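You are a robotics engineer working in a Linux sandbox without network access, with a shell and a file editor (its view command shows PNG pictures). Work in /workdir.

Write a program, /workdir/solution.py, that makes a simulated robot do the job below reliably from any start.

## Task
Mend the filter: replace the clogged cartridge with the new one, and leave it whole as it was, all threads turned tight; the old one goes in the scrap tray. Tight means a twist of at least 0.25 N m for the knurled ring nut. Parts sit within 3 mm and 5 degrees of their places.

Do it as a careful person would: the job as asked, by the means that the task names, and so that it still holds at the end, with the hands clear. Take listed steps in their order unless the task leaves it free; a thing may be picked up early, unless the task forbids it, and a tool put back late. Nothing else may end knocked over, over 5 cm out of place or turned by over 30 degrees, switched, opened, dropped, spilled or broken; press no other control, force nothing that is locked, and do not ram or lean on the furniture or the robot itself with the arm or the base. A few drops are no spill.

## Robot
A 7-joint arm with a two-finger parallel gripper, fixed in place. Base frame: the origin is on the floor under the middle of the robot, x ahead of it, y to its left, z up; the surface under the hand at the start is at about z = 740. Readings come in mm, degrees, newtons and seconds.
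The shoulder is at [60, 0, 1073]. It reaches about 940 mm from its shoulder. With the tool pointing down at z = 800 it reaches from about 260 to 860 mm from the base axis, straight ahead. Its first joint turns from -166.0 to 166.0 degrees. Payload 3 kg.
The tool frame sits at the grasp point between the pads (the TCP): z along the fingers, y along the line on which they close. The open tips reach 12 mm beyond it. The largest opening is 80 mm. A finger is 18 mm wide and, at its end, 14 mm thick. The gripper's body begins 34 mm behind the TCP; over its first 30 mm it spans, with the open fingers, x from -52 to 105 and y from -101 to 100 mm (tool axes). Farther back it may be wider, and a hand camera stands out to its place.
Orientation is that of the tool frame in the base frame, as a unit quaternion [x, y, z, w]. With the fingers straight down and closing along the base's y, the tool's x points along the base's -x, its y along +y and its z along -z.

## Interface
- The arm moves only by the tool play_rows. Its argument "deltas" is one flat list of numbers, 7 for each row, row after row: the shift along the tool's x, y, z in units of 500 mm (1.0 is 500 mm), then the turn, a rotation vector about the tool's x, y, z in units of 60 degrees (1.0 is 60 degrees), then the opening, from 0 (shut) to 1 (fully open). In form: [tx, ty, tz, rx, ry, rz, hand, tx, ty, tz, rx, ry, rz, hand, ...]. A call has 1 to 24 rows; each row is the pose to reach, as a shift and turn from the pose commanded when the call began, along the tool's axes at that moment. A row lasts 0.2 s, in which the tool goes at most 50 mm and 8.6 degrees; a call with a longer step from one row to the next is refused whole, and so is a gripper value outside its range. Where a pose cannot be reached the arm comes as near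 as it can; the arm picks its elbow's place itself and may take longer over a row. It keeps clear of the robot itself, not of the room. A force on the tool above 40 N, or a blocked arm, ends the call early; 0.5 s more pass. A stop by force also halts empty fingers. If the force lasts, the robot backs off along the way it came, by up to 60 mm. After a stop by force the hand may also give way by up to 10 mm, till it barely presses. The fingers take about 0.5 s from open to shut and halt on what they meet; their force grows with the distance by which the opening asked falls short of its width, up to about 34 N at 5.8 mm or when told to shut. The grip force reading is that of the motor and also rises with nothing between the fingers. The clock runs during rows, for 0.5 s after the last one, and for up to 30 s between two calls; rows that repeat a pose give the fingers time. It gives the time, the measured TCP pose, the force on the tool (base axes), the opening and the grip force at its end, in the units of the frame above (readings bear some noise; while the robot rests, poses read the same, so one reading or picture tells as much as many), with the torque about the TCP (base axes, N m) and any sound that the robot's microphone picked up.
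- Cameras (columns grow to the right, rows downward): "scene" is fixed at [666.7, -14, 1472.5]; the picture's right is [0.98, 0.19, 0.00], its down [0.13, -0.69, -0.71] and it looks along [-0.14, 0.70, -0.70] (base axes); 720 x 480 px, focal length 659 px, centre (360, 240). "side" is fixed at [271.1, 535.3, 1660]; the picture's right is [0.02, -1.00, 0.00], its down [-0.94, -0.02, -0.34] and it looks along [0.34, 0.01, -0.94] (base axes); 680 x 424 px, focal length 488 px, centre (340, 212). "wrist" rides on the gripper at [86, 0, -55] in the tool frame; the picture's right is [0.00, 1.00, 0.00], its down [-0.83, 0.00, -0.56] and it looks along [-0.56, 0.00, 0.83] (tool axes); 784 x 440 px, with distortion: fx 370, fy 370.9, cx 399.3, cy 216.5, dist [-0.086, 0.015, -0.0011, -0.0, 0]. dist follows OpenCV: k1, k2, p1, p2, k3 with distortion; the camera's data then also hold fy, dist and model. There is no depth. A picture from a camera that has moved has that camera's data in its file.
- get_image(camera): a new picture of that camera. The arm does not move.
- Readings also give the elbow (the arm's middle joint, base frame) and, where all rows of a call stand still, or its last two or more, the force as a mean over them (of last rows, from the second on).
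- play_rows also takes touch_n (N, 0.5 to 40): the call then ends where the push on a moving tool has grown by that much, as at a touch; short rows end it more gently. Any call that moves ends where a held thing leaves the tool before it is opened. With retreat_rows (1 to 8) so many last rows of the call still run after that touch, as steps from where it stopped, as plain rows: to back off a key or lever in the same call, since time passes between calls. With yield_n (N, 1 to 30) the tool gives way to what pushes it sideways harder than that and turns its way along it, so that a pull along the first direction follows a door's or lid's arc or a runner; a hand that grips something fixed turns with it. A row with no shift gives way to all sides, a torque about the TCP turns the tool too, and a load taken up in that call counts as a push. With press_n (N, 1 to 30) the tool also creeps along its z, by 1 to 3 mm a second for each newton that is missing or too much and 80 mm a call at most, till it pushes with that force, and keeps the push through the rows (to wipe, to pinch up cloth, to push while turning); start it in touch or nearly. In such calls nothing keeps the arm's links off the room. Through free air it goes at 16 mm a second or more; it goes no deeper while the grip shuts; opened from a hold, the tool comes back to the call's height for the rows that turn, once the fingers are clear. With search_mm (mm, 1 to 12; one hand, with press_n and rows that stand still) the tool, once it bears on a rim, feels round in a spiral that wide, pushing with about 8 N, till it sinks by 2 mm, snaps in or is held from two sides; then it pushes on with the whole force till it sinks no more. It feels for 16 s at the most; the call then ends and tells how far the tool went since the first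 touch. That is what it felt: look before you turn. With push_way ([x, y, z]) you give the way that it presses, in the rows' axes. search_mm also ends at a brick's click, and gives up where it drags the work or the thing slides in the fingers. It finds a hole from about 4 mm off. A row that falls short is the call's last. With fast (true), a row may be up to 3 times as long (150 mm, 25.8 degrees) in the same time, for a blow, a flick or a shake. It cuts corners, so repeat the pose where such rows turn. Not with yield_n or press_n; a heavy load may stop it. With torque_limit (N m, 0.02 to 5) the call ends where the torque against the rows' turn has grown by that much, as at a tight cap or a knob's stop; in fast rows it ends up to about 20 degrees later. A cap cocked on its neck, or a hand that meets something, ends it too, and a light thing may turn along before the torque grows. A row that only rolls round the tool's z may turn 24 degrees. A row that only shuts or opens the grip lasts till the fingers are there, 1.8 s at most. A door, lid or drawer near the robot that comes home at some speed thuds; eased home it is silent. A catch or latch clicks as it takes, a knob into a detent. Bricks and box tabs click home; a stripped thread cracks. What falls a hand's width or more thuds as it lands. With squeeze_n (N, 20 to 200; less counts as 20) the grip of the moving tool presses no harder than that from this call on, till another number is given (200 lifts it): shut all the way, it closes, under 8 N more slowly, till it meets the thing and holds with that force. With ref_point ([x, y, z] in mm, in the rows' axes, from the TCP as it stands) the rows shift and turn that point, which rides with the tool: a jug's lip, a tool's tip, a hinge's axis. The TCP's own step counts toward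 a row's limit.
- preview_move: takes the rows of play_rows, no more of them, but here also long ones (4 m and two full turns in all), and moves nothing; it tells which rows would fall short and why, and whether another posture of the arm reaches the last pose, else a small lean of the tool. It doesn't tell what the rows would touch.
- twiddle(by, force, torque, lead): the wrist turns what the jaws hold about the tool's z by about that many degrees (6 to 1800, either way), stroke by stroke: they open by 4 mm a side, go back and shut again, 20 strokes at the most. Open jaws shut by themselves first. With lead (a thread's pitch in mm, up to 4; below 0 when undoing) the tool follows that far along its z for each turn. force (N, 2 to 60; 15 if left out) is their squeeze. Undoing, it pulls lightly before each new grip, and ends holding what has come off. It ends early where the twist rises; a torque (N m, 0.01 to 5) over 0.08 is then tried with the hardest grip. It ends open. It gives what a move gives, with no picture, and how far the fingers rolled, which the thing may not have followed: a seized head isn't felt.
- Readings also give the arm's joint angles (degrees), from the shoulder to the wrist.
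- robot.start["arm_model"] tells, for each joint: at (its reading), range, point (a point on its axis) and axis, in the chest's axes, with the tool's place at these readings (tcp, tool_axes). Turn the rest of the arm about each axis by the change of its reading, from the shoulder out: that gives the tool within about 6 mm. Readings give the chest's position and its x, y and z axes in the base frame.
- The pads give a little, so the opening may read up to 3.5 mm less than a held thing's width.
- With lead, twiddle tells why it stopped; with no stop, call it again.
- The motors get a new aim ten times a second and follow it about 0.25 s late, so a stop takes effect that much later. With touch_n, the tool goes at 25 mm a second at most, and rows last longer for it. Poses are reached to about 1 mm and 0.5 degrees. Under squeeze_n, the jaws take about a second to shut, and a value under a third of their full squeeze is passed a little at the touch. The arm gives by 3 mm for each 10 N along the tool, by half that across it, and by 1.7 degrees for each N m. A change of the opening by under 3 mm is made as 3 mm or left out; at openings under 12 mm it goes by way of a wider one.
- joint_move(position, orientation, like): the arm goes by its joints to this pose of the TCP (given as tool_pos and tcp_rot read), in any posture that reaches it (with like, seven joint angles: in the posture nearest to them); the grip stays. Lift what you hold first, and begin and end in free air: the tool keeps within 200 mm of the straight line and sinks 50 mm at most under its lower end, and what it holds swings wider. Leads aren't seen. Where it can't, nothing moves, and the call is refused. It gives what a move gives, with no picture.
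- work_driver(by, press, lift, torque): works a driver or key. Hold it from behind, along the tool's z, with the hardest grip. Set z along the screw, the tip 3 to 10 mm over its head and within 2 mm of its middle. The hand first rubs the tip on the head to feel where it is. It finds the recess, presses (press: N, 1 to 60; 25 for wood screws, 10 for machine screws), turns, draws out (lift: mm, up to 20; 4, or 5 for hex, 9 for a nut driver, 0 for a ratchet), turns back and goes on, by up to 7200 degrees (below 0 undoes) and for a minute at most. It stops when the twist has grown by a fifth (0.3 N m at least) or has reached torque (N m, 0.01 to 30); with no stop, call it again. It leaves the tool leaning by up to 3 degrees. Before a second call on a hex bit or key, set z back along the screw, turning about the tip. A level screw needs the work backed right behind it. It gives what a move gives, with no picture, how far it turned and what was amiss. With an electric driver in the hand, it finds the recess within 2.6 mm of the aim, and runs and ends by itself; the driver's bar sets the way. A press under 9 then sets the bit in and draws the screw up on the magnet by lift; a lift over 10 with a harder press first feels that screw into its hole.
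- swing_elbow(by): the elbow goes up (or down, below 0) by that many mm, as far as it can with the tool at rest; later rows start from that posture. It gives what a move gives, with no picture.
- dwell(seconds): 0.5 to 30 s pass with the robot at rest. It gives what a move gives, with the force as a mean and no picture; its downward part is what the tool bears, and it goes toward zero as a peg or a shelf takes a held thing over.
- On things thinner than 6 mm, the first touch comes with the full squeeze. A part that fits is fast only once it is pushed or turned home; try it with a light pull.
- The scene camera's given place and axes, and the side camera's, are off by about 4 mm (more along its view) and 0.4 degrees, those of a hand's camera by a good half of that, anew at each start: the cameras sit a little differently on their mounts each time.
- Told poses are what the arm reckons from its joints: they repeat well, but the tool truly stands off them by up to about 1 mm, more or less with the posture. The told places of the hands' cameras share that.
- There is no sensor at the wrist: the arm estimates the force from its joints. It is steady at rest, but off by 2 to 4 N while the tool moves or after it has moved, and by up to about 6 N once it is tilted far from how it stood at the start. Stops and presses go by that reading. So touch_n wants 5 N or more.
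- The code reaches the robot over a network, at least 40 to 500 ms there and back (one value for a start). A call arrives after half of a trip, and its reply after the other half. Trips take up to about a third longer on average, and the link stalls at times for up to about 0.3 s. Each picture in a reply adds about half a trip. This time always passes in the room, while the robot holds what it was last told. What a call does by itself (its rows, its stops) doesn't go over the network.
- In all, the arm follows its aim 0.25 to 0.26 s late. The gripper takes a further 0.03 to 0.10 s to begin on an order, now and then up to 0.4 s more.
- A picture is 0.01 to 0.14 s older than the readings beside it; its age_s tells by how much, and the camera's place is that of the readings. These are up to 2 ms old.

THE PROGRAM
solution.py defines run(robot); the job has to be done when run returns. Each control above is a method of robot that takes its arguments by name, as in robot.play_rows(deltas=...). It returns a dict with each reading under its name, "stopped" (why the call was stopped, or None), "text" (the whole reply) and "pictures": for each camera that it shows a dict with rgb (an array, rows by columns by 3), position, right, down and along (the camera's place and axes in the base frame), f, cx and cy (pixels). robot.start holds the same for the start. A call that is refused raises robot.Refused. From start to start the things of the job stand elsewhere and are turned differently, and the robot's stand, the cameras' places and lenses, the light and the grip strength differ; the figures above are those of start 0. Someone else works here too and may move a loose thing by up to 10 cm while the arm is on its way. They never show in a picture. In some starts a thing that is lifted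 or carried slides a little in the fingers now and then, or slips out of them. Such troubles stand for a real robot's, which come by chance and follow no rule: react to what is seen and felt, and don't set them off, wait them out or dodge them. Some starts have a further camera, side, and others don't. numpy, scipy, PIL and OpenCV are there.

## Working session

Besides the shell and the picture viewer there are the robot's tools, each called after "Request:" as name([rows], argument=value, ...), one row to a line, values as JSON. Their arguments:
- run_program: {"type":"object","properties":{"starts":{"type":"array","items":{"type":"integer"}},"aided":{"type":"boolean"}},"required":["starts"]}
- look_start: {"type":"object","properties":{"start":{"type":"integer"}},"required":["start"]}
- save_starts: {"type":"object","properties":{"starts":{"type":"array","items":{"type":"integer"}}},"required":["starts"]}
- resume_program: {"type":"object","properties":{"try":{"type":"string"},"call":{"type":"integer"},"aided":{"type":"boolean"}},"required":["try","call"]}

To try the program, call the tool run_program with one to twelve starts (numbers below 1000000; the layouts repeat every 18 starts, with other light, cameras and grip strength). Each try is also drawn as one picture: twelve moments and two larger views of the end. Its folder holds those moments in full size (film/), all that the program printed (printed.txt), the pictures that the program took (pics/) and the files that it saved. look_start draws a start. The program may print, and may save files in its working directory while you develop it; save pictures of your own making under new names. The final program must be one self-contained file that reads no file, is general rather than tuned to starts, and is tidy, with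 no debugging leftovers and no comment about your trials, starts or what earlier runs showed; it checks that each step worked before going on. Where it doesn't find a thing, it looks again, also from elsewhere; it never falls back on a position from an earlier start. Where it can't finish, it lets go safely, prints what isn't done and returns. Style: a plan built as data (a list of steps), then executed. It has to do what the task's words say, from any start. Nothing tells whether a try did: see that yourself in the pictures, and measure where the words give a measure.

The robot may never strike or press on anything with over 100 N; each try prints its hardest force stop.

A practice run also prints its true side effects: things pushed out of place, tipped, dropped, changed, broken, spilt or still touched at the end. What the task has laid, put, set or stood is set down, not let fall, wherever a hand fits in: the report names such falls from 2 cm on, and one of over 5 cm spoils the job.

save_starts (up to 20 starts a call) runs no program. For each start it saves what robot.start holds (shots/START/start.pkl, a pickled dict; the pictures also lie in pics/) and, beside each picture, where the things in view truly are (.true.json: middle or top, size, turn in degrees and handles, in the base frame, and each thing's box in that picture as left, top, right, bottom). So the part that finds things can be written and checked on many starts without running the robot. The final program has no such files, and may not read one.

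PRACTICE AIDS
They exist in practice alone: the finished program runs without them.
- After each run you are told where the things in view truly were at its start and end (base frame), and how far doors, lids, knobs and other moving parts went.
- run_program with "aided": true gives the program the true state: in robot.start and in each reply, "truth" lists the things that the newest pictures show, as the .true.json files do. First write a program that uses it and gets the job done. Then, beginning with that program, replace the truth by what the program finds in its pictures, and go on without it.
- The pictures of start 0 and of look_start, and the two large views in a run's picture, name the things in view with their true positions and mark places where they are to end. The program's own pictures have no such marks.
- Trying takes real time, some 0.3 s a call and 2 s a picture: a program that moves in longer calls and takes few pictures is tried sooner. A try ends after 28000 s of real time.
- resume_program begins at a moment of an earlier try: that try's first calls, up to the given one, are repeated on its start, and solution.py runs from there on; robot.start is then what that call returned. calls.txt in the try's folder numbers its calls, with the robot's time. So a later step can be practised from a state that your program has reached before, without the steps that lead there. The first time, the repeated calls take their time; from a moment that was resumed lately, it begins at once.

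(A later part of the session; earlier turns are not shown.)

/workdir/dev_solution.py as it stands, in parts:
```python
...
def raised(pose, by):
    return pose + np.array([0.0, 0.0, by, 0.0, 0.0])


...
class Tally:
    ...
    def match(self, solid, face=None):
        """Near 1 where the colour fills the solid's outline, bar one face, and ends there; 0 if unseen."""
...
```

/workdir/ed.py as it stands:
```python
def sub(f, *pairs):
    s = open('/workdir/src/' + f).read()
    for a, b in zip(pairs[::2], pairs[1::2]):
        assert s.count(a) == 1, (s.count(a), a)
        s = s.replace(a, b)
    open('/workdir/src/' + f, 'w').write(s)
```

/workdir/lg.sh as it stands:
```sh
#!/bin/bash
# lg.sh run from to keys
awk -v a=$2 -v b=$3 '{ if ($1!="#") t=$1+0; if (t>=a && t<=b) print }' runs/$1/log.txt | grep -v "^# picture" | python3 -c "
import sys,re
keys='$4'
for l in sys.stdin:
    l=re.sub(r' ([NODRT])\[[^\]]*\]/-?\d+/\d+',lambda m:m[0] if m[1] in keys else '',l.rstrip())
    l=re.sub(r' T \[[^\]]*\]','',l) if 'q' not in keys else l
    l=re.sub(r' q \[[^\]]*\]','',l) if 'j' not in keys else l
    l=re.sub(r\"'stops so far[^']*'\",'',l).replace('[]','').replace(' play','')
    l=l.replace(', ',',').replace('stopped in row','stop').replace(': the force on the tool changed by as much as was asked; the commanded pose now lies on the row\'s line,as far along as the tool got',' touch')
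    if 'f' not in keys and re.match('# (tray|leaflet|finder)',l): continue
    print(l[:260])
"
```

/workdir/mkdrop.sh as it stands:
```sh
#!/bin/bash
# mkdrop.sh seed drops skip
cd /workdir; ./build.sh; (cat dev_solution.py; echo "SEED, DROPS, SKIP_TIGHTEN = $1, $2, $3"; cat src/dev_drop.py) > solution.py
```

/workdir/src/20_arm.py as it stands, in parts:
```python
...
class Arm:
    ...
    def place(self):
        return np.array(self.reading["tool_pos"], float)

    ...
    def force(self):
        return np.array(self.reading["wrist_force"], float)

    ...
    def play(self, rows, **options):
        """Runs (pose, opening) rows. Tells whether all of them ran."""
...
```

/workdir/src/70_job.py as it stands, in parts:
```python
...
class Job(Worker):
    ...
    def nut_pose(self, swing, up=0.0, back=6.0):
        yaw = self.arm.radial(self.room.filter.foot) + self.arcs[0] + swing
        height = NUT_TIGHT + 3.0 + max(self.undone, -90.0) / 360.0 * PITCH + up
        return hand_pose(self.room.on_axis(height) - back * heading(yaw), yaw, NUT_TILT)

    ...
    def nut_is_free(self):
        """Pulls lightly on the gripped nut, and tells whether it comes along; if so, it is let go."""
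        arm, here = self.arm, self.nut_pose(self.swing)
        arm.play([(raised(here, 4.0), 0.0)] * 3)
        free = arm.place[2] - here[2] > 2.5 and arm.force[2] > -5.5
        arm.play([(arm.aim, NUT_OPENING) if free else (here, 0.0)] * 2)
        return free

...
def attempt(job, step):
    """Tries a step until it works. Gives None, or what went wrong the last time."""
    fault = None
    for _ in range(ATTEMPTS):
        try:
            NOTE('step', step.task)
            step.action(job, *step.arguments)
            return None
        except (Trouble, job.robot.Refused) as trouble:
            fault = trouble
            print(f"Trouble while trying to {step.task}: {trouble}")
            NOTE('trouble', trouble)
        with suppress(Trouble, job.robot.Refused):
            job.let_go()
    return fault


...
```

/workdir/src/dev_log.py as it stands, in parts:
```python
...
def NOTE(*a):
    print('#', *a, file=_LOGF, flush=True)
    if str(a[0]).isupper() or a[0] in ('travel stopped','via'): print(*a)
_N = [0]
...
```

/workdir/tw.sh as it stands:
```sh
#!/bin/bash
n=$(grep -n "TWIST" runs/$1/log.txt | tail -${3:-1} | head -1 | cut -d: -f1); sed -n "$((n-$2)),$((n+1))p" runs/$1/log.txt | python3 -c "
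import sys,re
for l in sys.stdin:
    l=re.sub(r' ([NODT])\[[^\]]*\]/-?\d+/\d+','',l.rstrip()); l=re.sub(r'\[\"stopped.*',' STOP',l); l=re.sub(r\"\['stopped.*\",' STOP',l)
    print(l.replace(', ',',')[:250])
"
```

```bash
cd /workdir; for r in 1001 1003 1008 1009 1010 1007; do python3 - $r <<'E'
import sys,re,numpy as np
r=sys.argv[1]; L=open(f'runs/025_start{r}/log.txt').read().split('\n')
q6=[];F=[];el=0;D=[]
for l in L:
    m=re.match(r'\S+ (play|elbow) \[([^\]]*)\] d \[([^\]]*)\] F \[([^\]]*)\].* q \[([^\]]*)\]',l)
    if m and abs(float(m[2].split(',')[4])-55)<.1:
        q=eval(m[5]); q6.append(q[5]); F.append(np.hypot(*eval(m[4])[:2])); el+=m[1]=='elbow'
        if m[1]=='elbow': D.append(np.abs(eval(m[3])).max())
print(r,'min q6',min(q6),'maxF %.1f'%max(F),'elbows',el,np.round(D,1), [l for l in L if l.startswith('# free')])
E
done; ./tw.sh 025_start1003 30; n=$(grep -n "step turn the ring" runs/025_start1003/log.txt | cut -d: -f1); sed -n "$((n-25)),$((n+30))p" runs/025_start1003/log.txt > runs/tmp/log.txt; ./lg.sh tmp 0 9999 RD
```

```text
1001 min q6 23 maxF 9.1 elbows 4 [0.4 0.2 0.4 0.9] ['# free 2016.0']
1003 min q6 23 maxF 7.7 elbows 3 [0.7 0.5 1.5] ['# free 2184.0']
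1008 min q6 21 maxF 9.6 elbows 6 [0.8 1.3 0.5 0.3 0.4 0.3] ['# free 1974.0']
1009 min q6 23 maxF 8.4 elbows 4 [0.5 0.3 0.4 0.7] ['# free 2016.0']
1010 min q6 23 maxF 5.7 elbows 5 [0.8 0.5 0.6 0.8 0.5] ['# free 2016.0']
1007 min q6 23 maxF 5.9 elbows 4 [0.1 0.4 0.4 0.9] ['# free 2016.0']
1037.3 play [588.6,383.2,798.3,342.5,55.0] d [-0.0,0.3,-0.4] F [-0.6,-0.5,-4.5] T [-0.27,-0.54,0.01] w 71.7 g 0.0 q [67,44,-26,108,-81,31,-39]  R[594,382,795]/20/0
1040.5 play [591.3,386.6,798.1,300.5,55.0] d [0.2,-0.6,0.4] F [-1.3,-2.1,-3.5] T [-0.32,-0.26,0.04] w 59.4 g 21.5 q [61,54,-16,84,-40,69,-47] {'torque_limit': 0.7} R[594,382,794]/-22/0
1043.0 play [588.6,383.2,798.1,342.5,55.0] d [0.6,-0.7,0.3] F [-3.1,-0.7,-4.9] T [-0.32,-0.71,0.17] w 72.2 g 0.1 q [67,44,-27,109,-80,31,-38]  R[594,382,794]/-21/0
1045.9 play [591.3,386.6,797.9,300.5,55.0] d [0.1,-0.6,0.2] F [0.1,-1.8,-2.0] T [-0.24,-0.03,-0.06] w 59.6 g 21.5 q [61,55,-17,84,-40,69,-47] {'torque_limit': 0.7} R[594,382,794]/-63/0
1048.5 play [588.6,383.2,797.9,342.5,55.0] d [0.2,-0.5,0.5] F [-0.5,-1.2,-3.8] T [-0.21,-0.45,0.09] w 71.7 g 0.0 q [68,44,-28,109,-80,31,-39]  R[594,382,794]/-63/0
1056.0 play [591.3,386.6,797.6,300.5,55.0] d [-0.2,-0.2,0.2] F [-2.1,-1.6,-1.6] T [-0.1,-0.23,0.16] w 59.6 g 21.1 q [61,55,-17,84,-39,69,-47] {'torque_limit': 0.7} R[594,382,794]/-105/0
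1058.5 play [588.6,383.2,797.6,342.5,55.0] d [-0.2,-0.3,-0.0] F [-1.5,-0.9,-2.9] T [-0.21,-0.45,0.09] w 71.7 g 0.0 q [69,45,-28,109,-79,30,-39]  R[594,382,794]/-105/0
1061.4 play [591.3,386.6,797.4,300.5,55.0] d [0.0,-0.2,0.1] F [-2.1,-1.2,-2.9] T [-0.27,-0.19,-0.01] w 59.6 g 21.5 q [62,55,-18,84,-39,68,-47] {'torque_limit': 0.7} R[594,382,794]/-147/0
1063.8 play [588.6,383.2,797.4,342.5,55.0] d [0.3,-0.1,0.1] F [-1.1,-1.3,-4.3] T [-0.22,-0.46,0.07] w 71.7 g 0.0 q [69,45,-29,108,-79,30,-39]  R[594,382,794]/-147/0
1066.8 play [591.3,386.6,797.2,300.5,55.0] d [-0.1,-0.1,0.2] F [0.4,-0.6,-2.9] T [-0.31,-0.13,0.17] w 59.4 g 21.6 q [62,55,-18,84,-39,68,-47] {'torque_limit': 0.7} R[594,382,794]/171/0
1069.3 play [588.6,383.2,797.2,342.5,55.0] d [-0.3,-0.4,0.2] F [-1.3,-0.5,-4.5] T [-0.27,-0.46,0.03] w 72.2 g 0.0 q [70,45,-30,109,-78,30,-39]  R[594,382,794]/171/0
1073.3 play [591.1,386.4,796.9,302.5,55.0] d [-2.1,-1.4,-0.3] F [-2.2,-0.4,-4.0] T [-0.67,-0.38,-0.27] w 58.8 g 21.2 q [67,47,-23,102,-59,44,-46] {'torque_limit': 0.35} R[594,382,793]/157/0  STOP
1075.1 play [588.7,383.5,797.1,339.5,55.0] d [-0.1,-0.1,0.4] F [-0.7,-0.8,-3.5] T [-0.17,-0.47,-0.02] w 71.7 g 0.1 q [69,45,-28,108,-75,32,-41]  R[594,382,793]/157/0
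1076.2 play [588.8,383.8,797.1,336.5,55.0] d [-0.0,-0.3,-0.1] F [-1.7,-2.2,-3.8] T [-0.24,-0.65,0.19] w 71.7 g 0.2 q [68,45,-27,107,-71,35,-42]  R[594,382,793]/157/0
1077.4 play [589.0,384.1,797.1,333.5,55.0] d [0.1,-0.2,0.0] F [-1.7,-1.5,-2.2] T [-0.16,-0.45,0.21] w 71.7 g 0.0 q [68,46,-26,106,-68,38,-44]  R[594,382,793]/157/0
1078.5 play [589.1,384.3,797.1,330.5,55.0] d [-0.0,-0.0,0.1] F [-1.6,-1.5,-2.7] T [-0.17,-0.44,0.23] w 71.7 g 0.0 q [67,46,-25,105,-64,40,-45]  R[594,382,793]/157/0
1085.2 play [589.2,384.5,797.1,329.0,55.0] d [0.1,-0.2,0.1] F [-2.2,-3.3,-2.8] T [-0.14,-0.43,0.69] w 59.4 g 21.8 q [67,46,-25,104,-64,41,-45]  R[594,382,793]/157/0
1086.3 play [589.2,384.5,797.1,328.2,55.0] d [-0.3,-0.0,-0.1] F [-2.8,-1.5,-3.7] T [-0.1,-0.49,0.33] w 59.1 g 21.0 q [67,46,-24,104,-62,42,-45]  R[594,382,793]/157/0
1087.5 play [589.3,384.7,797.1,326.7,55.0] d [-0.9,0.3,-0.1] F [-4.9,-2.3,-3.7] T [-0.11,-0.44,0.33] w 58.8 g 20.6 q [67,46,-24,103,-61,43,-46]  R[594,382,793]/157/0
1088.6 play [589.4,384.8,797.0,325.2,55.0] d [-0.6,0.1,-0.0] F [-1.3,-3.2,-4.1] T [-0.09,-0.39,0.48] w 58.8 g 20.2 q [66,47,-23,102,-60,44,-46]  R[594,382,793]/157/0
1089.7 play [589.5,384.9,797.0,323.7,55.0] d [-0.3,-0.1,-0.0] F [-0.1,-2.8,-4.3] T [-0.13,-0.41,0.64] w 58.8 g 20.5 q [66,47,-23,102,-58,45,-46]  R[594,382,793]/157/0
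1090.8 play [589.6,385.1,797.0,322.2,55.0] d [-0.2,-0.3,-0.1] F [-3.1,-4.4,-3.7] T [-0.17,-0.45,0.79] w 58.8 g 20.4 q [66,47,-22,101,-57,46,-47]  R[594,382,793]/156/0
1092.0 play [589.6,385.1,797.0,321.4,55.0] d [0.3,-0.6,-0.0] F [-2.6,-4.1,-3.0] T [-0.12,-0.46,0.79] w 58.8 g 20.2 q [66,47,-22,100,-56,47,-47]  R[594,382,793]/156/0
# TWIST [0.19,0.21,0.23] [0.48 0.12 0.12 0.27 0.43 0.58 0.58] 184
1093.7 play [589.0,384.2,797.0,332.5,55.0] d [-0.0,0.7,-0.3] F [-2.1,-0.9,-4.0] T [-0.32,-0.59,0.17] w 72.0 g 0.0 q [67,46,-25,105,-67,39,-44]  R[594,382,793]/156/0
1094.8 play [589.2,384.4,797.0,329.5,55.0] d [0.3,0.5,-0.6] F [-0.4,-1.0,-4.5] T [-0.27,-0.4,0.19] w 72.0 g 0.0 q [67,46,-24,104,-63,41,-45]  R[594,382,793]/156/0
1095.9 play [589.3,384.7,797.0,326.5,55.0] d [0.1,0.3,0.1] F [-2.0,-0.9,-3.2] T [-0.34,-0.49,0.1] w 72.0 g 0.0 q [66,47,-23,103,-61,44,-45]  R[594,382,793]/156/0
1097.0 play [589.5,385.0,797.0,323.5,55.0] d [0.4,0.1,0.3] F [-0.2,-0.7,-4.4] T [-0.55,-0.46,0.03] w 72.0 g 0.1 q [66,47,-22,101,-58,47,-46]  R[594,382,793]/156/0
1099.3 play [589.6,385.1,797.0,322.0,55.0] d [-0.1,-0.3,-0.0] F [-3.0,-2.5,-3.7] T [-0.63,-0.47,0.71] w 58.8 g 22.5 q [66,47,-22,101,-57,47,-46]  R[594,382,793]/156/0
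1100.5 play [589.7,385.1,797.0,321.2,55.0] d [0.0,-0.4,-0.0] F [-2.1,-3.9,-2.9] T [-0.65,-0.35,0.82] w 58.8 g 22.3 q [66,47,-22,100,-57,48,-46]  R[594,382,793]/155/0
# TWIST [0.19,0.1,0.03] [0.6  0.71] 182
1102.4 play [591.3,386.6,797.0,300.5,55.0] d [0.2,-0.1,-0.4] F [-0.9,-1.5,-2.8] T [-0.22,-0.33,0.1] w 71.7 g 0.1 q [62,55,-18,84,-39,68,-47]  R[594,382,793]/155/0
719.9 [503.5,289.7,793.0,303.2,0.0] d [-0.3,0.0,-0.2] F [0.1,0.1,0.6] w 65.2 g 0.2  D[504,290,777]/-47/0 R[503,289,749]/-21/0
723.3 [503.5,289.7,793.0,213.2,0.0] d [-0.6,0.2,0.1] F [-0.2,0.5,-0.2] w 65.2 g 0.1  D[504,290,777]/-47/0 R[503,289,749]/-21/0
725.4 [503.5,289.7,793.0,213.2,0.0] d [-0.5,0.0,0.3] F [0.0,0.7,-0.1] w 41.2 g 22.0  D[503,290,777]/-47/0 R[503,289,749]/-21/0
726.7 [503.5,289.7,808.0,213.2,0.0] d [-0.9,0.2,-0.2] F [-0.9,1.8,-0.7] w 41.2 g 22.0 {'touch_n': 15.0} D[503,290,792]/-47/0 R[503,289,758]/-21/0
728.1 [503.5,289.7,835.0,213.2,0.0] d [-0.2,-0.6,0.2] F [0.2,-0.1,-1.0] w 41.2 g 21.5  D[503,290,819]/-47/0 R[503,289,785]/-21/0
732.1 [594.2,381.3,925.0,213.2,0.2] d [0.4,-0.5,-0.2] F [0.7,0.0,-1.0] w 41.2 g 22.1  D[595,381,909]/-47/0 R[594,380,875]/-21/0
735.5 [594.2,381.3,876.3,213.2,0.2] d [0.1,-0.6,0.3] F [-0.4,-0.2,-0.8] w 41.2 g 22.5 {'touch_n': 6.0} D[594,382,860]/-47/0 R[594,381,827]/-21/0
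# off [ 1.00e-02 -4.60e-01  3.33e+01]
736.6 [594.2,381.6,870.3,213.2,0.2] d [-0.1,-0.5,-0.2] F [0.9,-1.1,-1.7] w 41.2 g 21.8 {'touch_n': 6.0} D[594,382,854]/-47/0 R[594,381,820]/-21/0
# off [-0.19 -0.06 26.8 ]
737.7 [594.3,381.7,864.3,213.2,0.2] d [-0.4,-0.5,-0.5] F [0.4,-0.6,0.0] w 41.2 g 22.3 {'touch_n': 6.0} D[594,382,848]/-47/0 R[594,381,814]/-21/0
# off [-0.39  0.04 20.5 ]
738.9 [594.6,381.6,859.3,213.2,0.2] d [0.4,0.1,0.2] F [0.4,-1.0,-1.0] w 41.2 g 22.3 {'touch_n': 6.0} D[595,382,843]/-47/0 R[595,381,810]/-21/0
# off [ 0.71  0.54 16.2 ]
742.4 [594.1,381.2,838.3,213.2,0.2] d [0.4,0.5,5.4] F [0.0,1.8,0.0] w 41.2 g 21.6 {'touch_n': 6.0} D[595,382,827]/-46/0 R[594,382,804]/-21/0 ["stop 14 touch"]
# lowered dome dz 0.4
743.5 [594.5,381.7,843.7,213.1,0.2] d [0.0,0.0,-0.1] F [0.2,1.9,-0.2] w 65.2 g 0.0  D[595,382,827]/-46/0 R[594,382,804]/-21/0
744.7 [594.5,381.7,885.0,213.1,0.2] d [-0.4,-0.9,-0.6] F [0.3,1.0,0.5] w 65.2 g 0.0  D[595,382,827]/-46/0 R[594,382,804]/-21/0
746.3 [594.3,381.4,902.0,213.1,0.0] d [-0.6,-0.8,-0.6] F [-1.3,-0.4,-0.3] w 65.2 g 0.0  D[595,382,827]/-46/0 R[594,382,804]/-21/0
747.8 [594.0,381.0,901.7,213.1,0.0] d [-0.2,-0.3,-0.3] F [-1.3,-0.3,0.0] w 0.0 g 16.3  D[595,382,827]/-46/0 R[594,382,804]/-21/0
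749.3 [594.3,381.4,886.0,213.1,0.0] d [0.3,0.0,0.2] F [0.0,0.5,0.3] w 0.0 g 16.4 {'touch_n': 6.0} D[595,382,827]/-46/0 R[594,382,804]/-21/0
752.1 [594.3,381.4,866.0,213.1,0.0] d [0.2,0.0,10.1] F [0.2,-0.2,1.1] w 0.0 g 15.9 {'touch_n': 6.0} D[595,382,827]/-46/0 R[594,382,804]/-21/0 ["stop 10 touch"]
753.1 [594.5,381.4,901.1,213.1,0.2] d [-0.3,-0.1,0.4] F [-0.1,0.2,0.1] w 0.0 g 16.1  D[595,382,827]/-46/0 R[594,382,804]/-21/0
# top dome 0.1
# step keep room for the hand beside the filter
# step turn the ring nut tight
755.0 [594.5,381.4,901.1,213.1,0.2] d [-0.3,0.1,0.4] F [-0.4,0.6,0.3] w 72.2 g 0.1  D[595,382,827]/-46/0 R[594,382,804]/-21/0
759.4 [568.9,424.5,908.1,300.5,55.0] d [-0.3,0.5,-0.4] F [-1.4,-2.0,-2.1] w 72.2 g 0.1  D[595,382,827]/-46/0 R[594,382,804]/-21/0
761.0 [571.5,420.2,833.1,300.5,55.0] d [0.2,-0.7,-0.0] F [-2.1,-1.7,-2.7] w 72.2 g 0.0  D[595,382,827]/-46/0 R[594,382,804]/-21/0
763.5 [591.3,386.6,808.1,300.5,55.0] d [0.0,-0.3,0.5] F [-1.1,-1.5,-1.6] w 72.2 g 0.0 {'touch_n': 10.0} D[595,382,827]/-46/0 R[594,382,804]/-21/0
765.8 [588.6,383.2,808.1,342.5,55.0] d [-0.2,-0.4,-0.3] F [-1.3,-1.2,-3.4] w 72.2 g 0.1  D[595,382,827]/-46/0 R[594,382,804]/-21/0
768.8 [591.3,386.6,807.9,300.5,55.0] d [-0.3,-0.1,0.1] F [-1.4,-2.5,-2.4] w 59.6 g 21.8 {'torque_limit': 0.7} D[595,382,827]/-46/0 R[594,382,804]/-63/0
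770.1 [591.3,386.6,811.9,300.5,55.0] d [-0.3,-0.1,-3.9] F [1.3,0.8,-13.3] w 59.6 g 21.8  D[595,382,827]/-46/0 R[594,382,804]/-63/0
771.3 [591.3,386.6,807.9,300.5,55.0] d [-0.3,-0.1,0.1] F [-1.6,-1.6,-3.0] w 59.6 g 22.1  D[595,382,827]/-46/0 R[594,382,804]/-63/0
773.8 [588.6,383.2,807.9,342.5,55.0] d [-0.3,0.5,-0.1] F [-1.0,-0.6,-3.4] w 71.7 g 0.0  D[595,382,827]/-46/0 R[594,382,804]/-63/0
776.8 [591.3,386.6,807.7,300.5,55.0] d [0.0,-0.3,-0.4] F [-0.6,-1.3,-2.6] w 59.6 g 21.8 {'torque_limit': 0.7} D[595,382,827]/-46/0 R[594,382,804]/-105/0
779.5 [588.6,383.2,807.7,342.5,55.0] d [-0.3,-0.8,0.1] F [-1.0,-0.9,-3.1] w 71.7 g 0.0  D[595,382,827]/-46/0 R[594,382,804]/-105/0
787.1 [591.3,386.6,807.4,300.5,55.0] d [0.3,-0.8,0.3] F [-2.0,-3.3,-2.1] w 59.6 g 21.8 {'torque_limit': 0.7} D[595,382,827]/-46/0 R[594,382,804]/-147/0
789.8 [588.6,383.2,807.4,342.5,55.0] d [0.3,0.2,0.5] F [-1.2,-0.6,-2.8] w 71.7 g 0.1  D[595,382,827]/-46/0 R[594,382,804]/-147/0
792.7 [591.3,386.6,807.2,300.5,55.0] d [-0.2,-0.3,0.2] F [0.8,-0.6,-3.6] w 59.4 g 22.4 {'torque_limit': 0.7} D[595,382,827]/-46/0 R[594,382,804]/171/0
795.3 [588.6,383.2,807.2,342.5,55.0] d [0.3,0.1,0.1] F [-2.4,0.0,-4.1] w 72.5 g 0.0  D[595,382,827]/-46/0 R[594,382,804]/171/0
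798.4 [591.3,386.6,807.0,300.5,55.0] d [0.0,-0.4,-0.1] F [-0.5,-1.9,-1.1] w 58.8 g 21.2 {'torque_limit': 0.7} D[595,382,827]/-46/0 R[594,382,803]/130/0
800.9 [588.6,383.2,807.0,342.5,55.0] d [0.7,-0.1,0.0] F [-1.5,-1.7,-2.1] w 72.0 g 0.0  D[595,382,827]/-46/0 R[594,382,803]/130/0
803.9 [591.3,386.6,806.7,300.5,55.0] d [0.1,-0.3,-0.1] F [-0.6,-1.3,-2.5] w 59.4 g 21.6 {'torque_limit': 0.7} D[595,382,827]/-46/0 R[594,382,803]/88/0
806.4 [588.6,383.2,806.7,342.5,55.0] d [-0.0,0.0,0.5] F [-1.1,-0.8,-3.1] w 72.5 g 0.2  D[595,382,827]/-46/0 R[594,382,803]/88/0
809.2 [591.3,386.6,806.5,300.5,55.0] d [-0.1,-0.2,0.3] F [-0.9,-0.1,-4.1] w 59.1 g 21.3 {'torque_limit': 0.7} D[595,382,827]/-46/0 R[594,382,803]/46/0
811.8 [588.6,383.2,806.5,342.5,55.0] d [0.2,-0.8,-0.4] F [-0.6,-1.9,-3.9] w 72.2 g 0.1  D[595,382,827]/-46/0 R[594,382,803]/46/0
815.4 [591.3,386.6,806.3,300.5,55.0] d [0.2,-0.5,-0.6] F [-2.3,-1.5,-2.7] w 59.6 g 21.8 {'torque_limit': 0.7} D[595,382,827]/-46/0 R[594,382,803]/4/0
818.7 [588.6,383.2,806.3,342.5,55.0] d [0.6,-0.4,-0.2] F [-1.0,-1.3,-4.1] w 71.7 g 0.1  D[595,382,827]/-46/0 R[594,382,803]/4/0
826.2 [591.3,386.6,806.0,300.5,55.0] d [0.1,-0.6,-0.1] F [-1.0,-3.1,-1.2] w 59.6 g 22.0 {'torque_limit': 0.7} D[595,382,827]/-46/0 R[594,382,802]/-38/0
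828.7 [588.6,383.2,806.0,342.5,55.0] d [-0.2,0.0,0.1] F [-1.9,-2.6,-3.7] w 71.7 g 0.1  D[595,382,827]/-46/0 R[594,382,802]/-38/0
831.6 [591.3,386.6,805.8,300.5,55.0] d [0.1,-0.2,0.2] F [-0.9,0.9,-2.8] w 59.6 g 22.4 {'torque_limit': 0.7} D[595,382,827]/-46/0 R[594,382,802]/-80/0
834.1 [588.6,383.2,805.8,342.5,55.0] d [0.3,0.0,-0.4] F [-0.6,-1.8,-3.8] w 71.7 g 0.0  D[595,382,827]/-46/0 R[594,382,802]/-80/0
837.3 [591.3,386.6,805.6,300.5,55.0] d [0.1,-0.4,0.4] F [-0.6,-1.4,-3.6] w 59.6 g 22.3 {'torque_limit': 0.7} D[595,382,827]/-46/0 R[594,382,802]/-122/0
839.8 [588.6,383.2,805.6,342.5,55.0] d [0.1,0.2,0.1] F [-0.8,0.2,-3.9] w 71.7 g 0.1  D[595,382,827]/-46/0 R[594,382,802]/-122/0
843.0 [591.3,386.6,805.3,300.5,55.0] d [0.2,-0.4,0.2] F [0.2,-1.3,-2.1] w 59.1 g 21.5 {'torque_limit': 0.7} D[595,382,827]/-46/0 R[594,382,802]/-163/0
```

```bash
cd /workdir; n=$(grep -n "^# free" runs/025_start1003/log.txt | cut -d: -f1); sed -n "$((n-26)),$((n+3))p" runs/025_start1003/log.txt > runs/tmp/log.txt; ./lg.sh tmp 0 9999 RD; python3 - <<'E'
import glob,re,numpy as np
A=[]
for f in sorted(glob.glob('runs/0[12][5-9]_*/log.txt')+glob.glob('runs/022*/log.txt')):
    prev=None
    for l in open(f):
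        m=re.match(r'\S+ play \[([^\]]*)\] d \[([^\]]*)\] F \[([^\]]*)\].* w (\S+)',l)
        if not m: continue
        p,d,F=eval(m[1]),eval(m[2]),eval(m[3])
        if prev and abs(p[4]-55)<.1 and abs(p[2]-prev[0][2]-4)<.15 and abs(p[3]-prev[0][3])<.1 and float(m[4])<63:
            R=re.search(r' R\[([^\]]*)\]',l)
            A.append((d[2]+4,d[2]+4-prev[1][2],F[2],F[2]-prev[2][2],eval(R[1])[2] if R else 0))
        prev=(p,d,F)
A=np.array(A); print(len(A))
for name,S in (('held',A[A[:,4]<805.5]),('free',A[A[:,4]>=805.5])):
    print(name,len(S)); print(np.percentile(S,[0,1,50,99,100],axis=0).round(1))
E
```

```text
494.0 [588.6,383.2,810.7,342.5,55.0] d [-0.1,0.1,-3.4] F [-3.1,0.3,-19.2] w 59.1 g 21.5  D[594,382,827]/-45/0 R[594,382,804]/88/0
495.1 [588.6,383.2,806.7,342.5,55.0] d [-0.1,0.1,0.6] F [-5.4,-1.5,-4.8] w 59.1 g 21.8  D[594,382,827]/-45/0 R[594,382,804]/88/0
497.6 [591.3,386.6,806.7,300.5,55.0] d [-0.7,0.2,0.4] F [-0.1,-2.3,-2.1] w 72.2 g 0.0  D[594,382,827]/-45/0 R[594,382,804]/88/0
505.7 [588.6,383.2,807.0,342.5,55.0] d [0.2,-0.3,0.4] F [-1.0,-4.0,-3.9] w 59.1 g 21.3  D[594,382,827]/-45/0 R[594,382,804]/130/0
507.0 [588.6,383.2,811.0,342.5,55.0] d [0.3,-0.3,-3.2] F [-3.0,-2.4,-17.8] w 59.4 g 21.5  D[594,382,827]/-45/0 R[594,382,804]/130/0
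508.2 [588.6,383.2,807.0,342.5,55.0] d [0.3,-0.1,1.4] F [-5.2,-4.5,-3.9] w 59.4 g 21.3  D[594,382,827]/-45/0 R[594,382,804]/130/0
510.8 [591.3,386.6,807.0,300.5,55.0] d [-0.1,-0.4,-0.2] F [-2.2,-1.6,-3.0] w 72.2 g 0.0  D[594,382,827]/-45/0 R[594,382,804]/130/0
513.7 [588.6,383.2,807.2,342.5,55.0] d [0.2,-0.1,0.7] F [-1.2,-1.2,-1.7] w 59.1 g 21.8  D[594,382,827]/-45/0 R[594,382,805]/172/0
515.0 [588.6,383.2,811.2,342.5,55.0] d [0.1,-0.3,-0.4] F [-0.1,-0.7,-5.7] w 58.8 g 20.8  D[594,382,827]/-45/0 R[594,382,805]/174/1
516.1 [588.6,383.2,807.2,342.5,55.0] d [0.3,-0.1,3.3] F [-2.2,-1.3,2.4] w 58.8 g 21.1  D[594,382,827]/-45/0 R[594,382,805]/174/0
518.7 [591.3,386.6,807.2,300.5,55.0] d [0.1,0.1,0.6] F [-0.3,-0.9,-3.2] w 71.7 g 0.1  D[594,382,827]/-45/0 R[594,382,804]/174/0
521.7 [588.6,383.2,807.4,342.5,55.0] d [-0.0,0.0,0.6] F [-0.1,-1.4,-3.5] w 59.1 g 21.7  D[594,382,827]/-45/0 R[594,382,805]/-144/0
523.0 [588.6,383.2,811.4,342.5,55.0] d [0.3,-0.3,-0.0] F [-0.7,-2.6,-5.7] w 59.1 g 21.7  D[594,382,827]/-45/0 R[594,382,808]/-144/0
524.1 [588.6,383.2,807.4,342.5,55.0] d [0.1,0.1,0.6] F [-0.9,-2.3,-4.2] w 59.1 g 21.6  D[594,382,827]/-45/0 R[594,382,805]/-144/0
526.7 [591.3,386.6,807.4,300.5,55.0] d [0.4,-1.0,-0.2] F [-0.5,-1.4,-3.5] w 72.2 g 0.1  D[594,382,827]/-45/0 R[594,382,804]/-144/0
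534.6 [588.6,383.2,807.7,342.5,55.0] d [0.4,-0.2,0.2] F [0.6,-2.1,-4.5] w 59.4 g 21.3  D[594,382,827]/-45/0 R[594,382,805]/-102/0
535.9 [588.6,383.2,811.7,342.5,55.0] d [0.7,-0.2,-0.2] F [-1.9,-1.5,-5.6] w 59.4 g 21.9  D[594,382,827]/-45/0 R[594,382,808]/-102/0
537.0 [588.6,383.2,807.7,342.5,55.0] d [0.9,-0.3,0.6] F [-1.0,-1.7,-5.1] w 59.4 g 21.6  D[594,382,827]/-45/0 R[594,382,805]/-102/0
539.6 [591.3,386.6,807.7,300.5,55.0] d [0.3,-0.4,0.4] F [-0.2,-2.6,-3.2] w 71.4 g 0.0  D[594,382,827]/-45/0 R[594,382,804]/-102/0
542.7 [588.6,383.2,807.9,342.5,55.0] d [-0.3,0.5,0.3] F [-1.8,-0.8,-4.1] w 59.6 g 21.8  D[594,382,827]/-45/0 R[594,382,805]/-60/0
544.1 [588.6,383.2,811.9,342.5,55.0] d [0.1,-0.1,-0.1] F [-0.9,-0.7,-6.2] w 59.6 g 21.7  D[594,382,827]/-45/0 R[594,382,808]/-61/0
545.2 [588.6,383.2,807.9,342.5,55.0] d [0.2,0.1,0.3] F [-1.4,-2.0,-3.6] w 59.6 g 22.1  D[594,382,827]/-45/0 R[594,382,805]/-61/0
547.8 [591.3,386.6,807.9,300.5,55.0] d [0.1,-0.2,-0.8] F [-1.3,-1.7,-2.6] w 71.7 g 0.0  D[594,382,827]/-45/0 R[594,382,804]/-61/0
550.5 [588.6,383.2,808.1,342.5,55.0] d [0.2,0.2,0.4] F [-0.6,-1.1,-5.1] w 59.6 g 22.3  D[594,382,827]/-45/0 R[594,382,805]/-19/0
551.9 [588.6,383.2,812.1,342.5,55.0] d [0.3,0.0,-0.1] F [-2.4,-1.7,-5.2] w 59.6 g 22.1  D[594,382,827]/-45/0 R[594,382,809]/-19/0
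553.0 [588.6,383.2,812.1,342.5,55.0] d [0.4,0.0,-0.1] F [-2.4,-1.8,-4.3] w 71.7 g 0.1  D[594,382,827]/-45/0 R[594,382,804]/-19/0
# free 2184.0
555.4 [591.3,386.6,808.1,300.5,55.0] d [0.6,-0.3,0.2] F [0.0,-1.8,-4.4] w 71.7 g 0.0  D[594,382,827]/-45/0 R[594,382,804]/-19/0
556.5 [591.4,386.5,808.2,300.5,55.0] d [0.2,0.0,0.1] F [-0.4,-1.7,-4.3] w 71.7 g 0.1  D[594,382,827]/-45/0 R[594,382,804]/-19/0
558.6 [568.9,424.5,908.1,300.5,55.0] d [-0.2,-0.3,0.5] F [-0.9,-1.7,-2.8] w 71.7 g 0.0  D[594,382,827]/-45/0 R[594,382,804]/-19/0
1470
held 1421
[[-4.30e+00 -1.00e-01 -2.00e+01 -1.80e+01  7.94e+02]
 [-7.00e-01 -0.00e+00 -1.90e+01 -1.69e+01  7.94e+02]
 [ 3.00e-01  0.00e+00 -1.21e+01 -1.19e+01  7.99e+02]
 [ 1.40e+00  4.00e-01 -5.00e+00 -6.20e+00  8.04e+02]
 [ 3.60e+00  2.90e+00 -3.00e+00  0.00e+00  8.05e+02]]
free 49
[[ 2.90e+00  1.50e+00 -6.20e+00 -4.30e+00  8.06e+02]
 [ 3.20e+00  2.10e+00 -6.00e+00 -4.20e+00  8.07e+02]
 [ 4.00e+00  3.80e+00 -1.90e+00 -1.50e+00  8.09e+02]
 [ 4.90e+00  4.40e+00  1.10e+00  2.00e-01  8.09e+02]
 [ 4.90e+00  4.40e+00  1.30e+00  2.00e-01  8.09e+02]]
```

```bash
cd /workdir; grep -n "\.force" src/*.py; python3 - <<'E'
from ed import sub
sub('70_job.py','''        arm, here = self.arm, self.nut_pose(self.swing)
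        arm.play([(raised(here, 4.0), 0.0)] * 3)
        free = arm.place[2] - here[2] > 2.5 and arm.force[2] > -5.5
''','''        arm, here, idle = self.arm, self.nut_pose(self.swing), self.arm.force[2]
        arm.play([(raised(here, 4.0), 0.0)] * 3)
        free = arm.place[2] - here[2] > 2.5 and idle - arm.force[2] < 8.0
''')
E
for r in 1001 1009 1007; do echo "== $r"; grep -nE "^# (step|trouble|DROP|take|aside|put|hole|finder leaning|still|lowered|SEARCHED|top|no way)" runs/025_start$r/log.txt | cut -c1-130 | tail -n +4 | head -48; done
```

```text
src/70_job.py:153:        free = arm.place[2] - here[2] > 2.5 and arm.force[2] > -5.5
== 1001
66:# step make room for the hand beside the filter
67:# step undo the ring nut
271:# step set the dome and its nut aside
272:# take dome [665.  381.3 843.7 212.2   0. ] 4.0 42.0
280:# aside [ 5.026e+02  3.611e+02  7.937e+02  2.192e+02 -2.000e-01]
283:# put dome dz -0.0
292:# finder leaning 1.14 [504.4 362.5 780.7] [0.06 0.03 1.  ]
299:# step put the clogged cartridge in the scrap tray
305:# take old [665.  381.3 830.7 212.2   0. ] 4.0 30.0
320:# put old dz 0.1
329:# finder leaning 1.34 [515.8 508.4 772.2] [-0.01 -0.01  1.  ]
337:# step fit the new cartridge
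344:# finder leaning 1.53 [602.3 272.8 771.2] [-0.06 -0.03  1.  ]
353:# still 0.71
365:# trouble stopped in row 8: the held thing left the tool; the commanded pose is now the measured one
367:# step fit the new cartridge
374:# finder leaning 1.53 [619.2 282.3 756.4] [0.07 0.98 0.17]
380:# finder leaning 1.53 [618.3 279.8 755.7] [-0.17 -0.98  0.1 ]
389:# hole [1.17299705 1.27313354]
390:# take new [617.2 268.5 758.7 263.  -31. ] 1.5 30.0
393:# still 0.72
401:# no way [605. 253. 813. 385.  59.]
402:# aside [622.6 237.7 780.7 337.7  59.3]
405:# put new dz -0.3
415:# finder leaning 1.59 [627.2 236.6 769.3] [-0.04 -0.03  1.  ]
424:# still 0.72
441:# lowered new dz 0.0
449:# top new -0.2
450:# step put the dome and its nut back
457:# finder leaning 1.15 [504.  361.5 779.6] [ 0.05 -0.    1.  ]
465:# still 0.47
486:# lowered dome dz 5.0
494:# top dome 0.0
495:# step keep room for the hand beside the filter
496:# step turn the ring nut tight
639:# step make sure that the clogged cartridge is in the scrap tray
646:# finder leaning 1.35 [516.1 508.4 771.4] [-0.03 -0.02  1.  ]
652:# step take the hand clear
== 1009
55:# step make room for the hand beside the filter
62:# finder leaning 1.54 [539.  -56.9 771.8] [-0.07  0.02  1.  ]
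68:# take new [539.8 -56.6 780.9 173.3   0. ] 4.0 30.0
71:# still 0.73
79:# aside [ 5.106e+02 -5.050e+01  7.809e+02  1.736e+02 -2.000e-01]
82:# trouble the new cartridge slipped out of the fingers
86:# step make room for the hand beside the filter
93:# finder leaning 1.51 [505.5 -51.9 771.4] [-0.07  0.01  1.  ]
99:# take new [505.5 -51.9 780.9 173.3   0. ] 4.0 30.0
102:# still 0.72
110:# aside [ 5.103e+02 -5.050e+01  7.809e+02  1.736e+02 -1.000e-01]
113:# put new dz -0.4
117:# step undo the ring nut
320:# step set the dome and its nut aside
321:# take dome [640.5 -50.5 843.9 175.    0. ] 4.0 42.0
329:# aside [ 5.361e+02 -1.756e+02  7.939e+02  1.747e+02 -1.000e-01]
332:# put dome dz -0.0
342:# finder leaning 1.12 [ 536.7 -175.4  782.4] [ 0. -0.  1.]
349:# step put the clogged cartridge in the scrap tray
355:# take old [640.5 -50.5 830.9 175.    0. ] 4.0 30.0
370:# put old dz -0.2
379:# finder leaning 1.44 [674.2 142.1 773.2] [-0.02  0.03  1.  ]
387:# step fit the new cartridge
394:# finder leaning 1.54 [510.7 -50.9 770.6] [-0.04  0.03  1.  ]
403:# still -0.55
405:# trouble the new cartridge is no longer where it was
409:# step fit the new cartridge
416:# finder leaning 1.49 [ 516.4 -105.6  771.8] [-0.05  0.03  1.  ]
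422:# finder leaning 1.49 [ 515.9 -105.7  772.5] [-0.04  0.03  1.  ]
431:# still 0.7
448:# lowered new dz 0.3
456:# top new -0.1
457:# step put the dome and its nut back
464:# finder leaning 1.11 [ 537.1 -175.2  781.6] [0.02 0.   1.  ]
472:# still 0.34
493:# lowered dome dz 5.0
501:# top dome 0.0
502:# step keep room for the hand beside the filter
503:# step turn the ring nut tight
645:# step make sure that the clogged cartridge is in the scrap tray
652:# finder leaning 1.43 [674.5 142.  773.2] [-0.02  0.03  1.  ]
658:# step take the hand clear
== 1007
55:# step make room for the hand beside the filter
56:# step undo the ring nut
260:# step set the dome and its nut aside
261:# take dome [629.5 346.3 843.6 211.3   0. ] 4.0 42.0
269:# aside [ 5.397e+02  2.519e+02  7.931e+02  2.077e+02 -1.000e-01]
272:# put dome dz -0.2
281:# finder leaning 1.18 [540.7 253.5 781. ] [ 0. -0.  1.]
288:# step put the clogged cartridge in the scrap tray
294:# take old [629.5 346.3 830.6 211.3   0. ] 4.0 30.0
309:# put old dz -0.1
318:# finder leaning 1.43 [412.9 464.1 771.4] [-0.05 -0.01  1.  ]
326:# step fit the new cartridge
333:# finder leaning 1.46 [742.5 270.3 768.1] [-0.  0.  1.]
342:# still 0.7
348:# trouble the fingers did not get hold of the new cartridge
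351:# step fit the new cartridge
358:# finder leaning 1.62 [786.6 191.3 771.8] [-0.07  0.01  1.  ]
364:# finder leaning 1.59 [787. 190. 770.] [-0.05 -0.01  1.  ]
373:# still 0.67
390:# lowered new dz -0.1
399:# top new -0.5
400:# step put the dome and its nut back
407:# finder leaning 1.17 [541.  253.2 781.4] [0. 0. 1.]
415:# still 0.5
436:# lowered dome dz 0.4
444:# top dome -0.4
445:# step keep room for the hand beside the filter
446:# step turn the ring nut tight
571:# step make sure that the clogged cartridge is in the scrap tray
578:# finder leaning 1.41 [412.5 464.  771.7] [-0.03  0.    1.  ]
584:# step take the hand clear
```

```bash
cd /workdir; sed -i 's/if str(a\[0\]).isupper() or a\[0\] in/if a[0] in/' src/dev_log.py; sed -i 's/print(f"Trouble while trying to {step.task}: {trouble}")/print(f"Trouble while trying to {step.task}: {trouble}")/' src/70_job.py; cat >> src/dev_drop.py <<'E'
_print = print
def print(*a, **k):
    if not k and ('injected' in str(a[0]) or 'left the tool' in str(a[0])): return
    _print(*a, **k)
E
./mkdrop.sh 2 1 True
```

```text
(no output)
```

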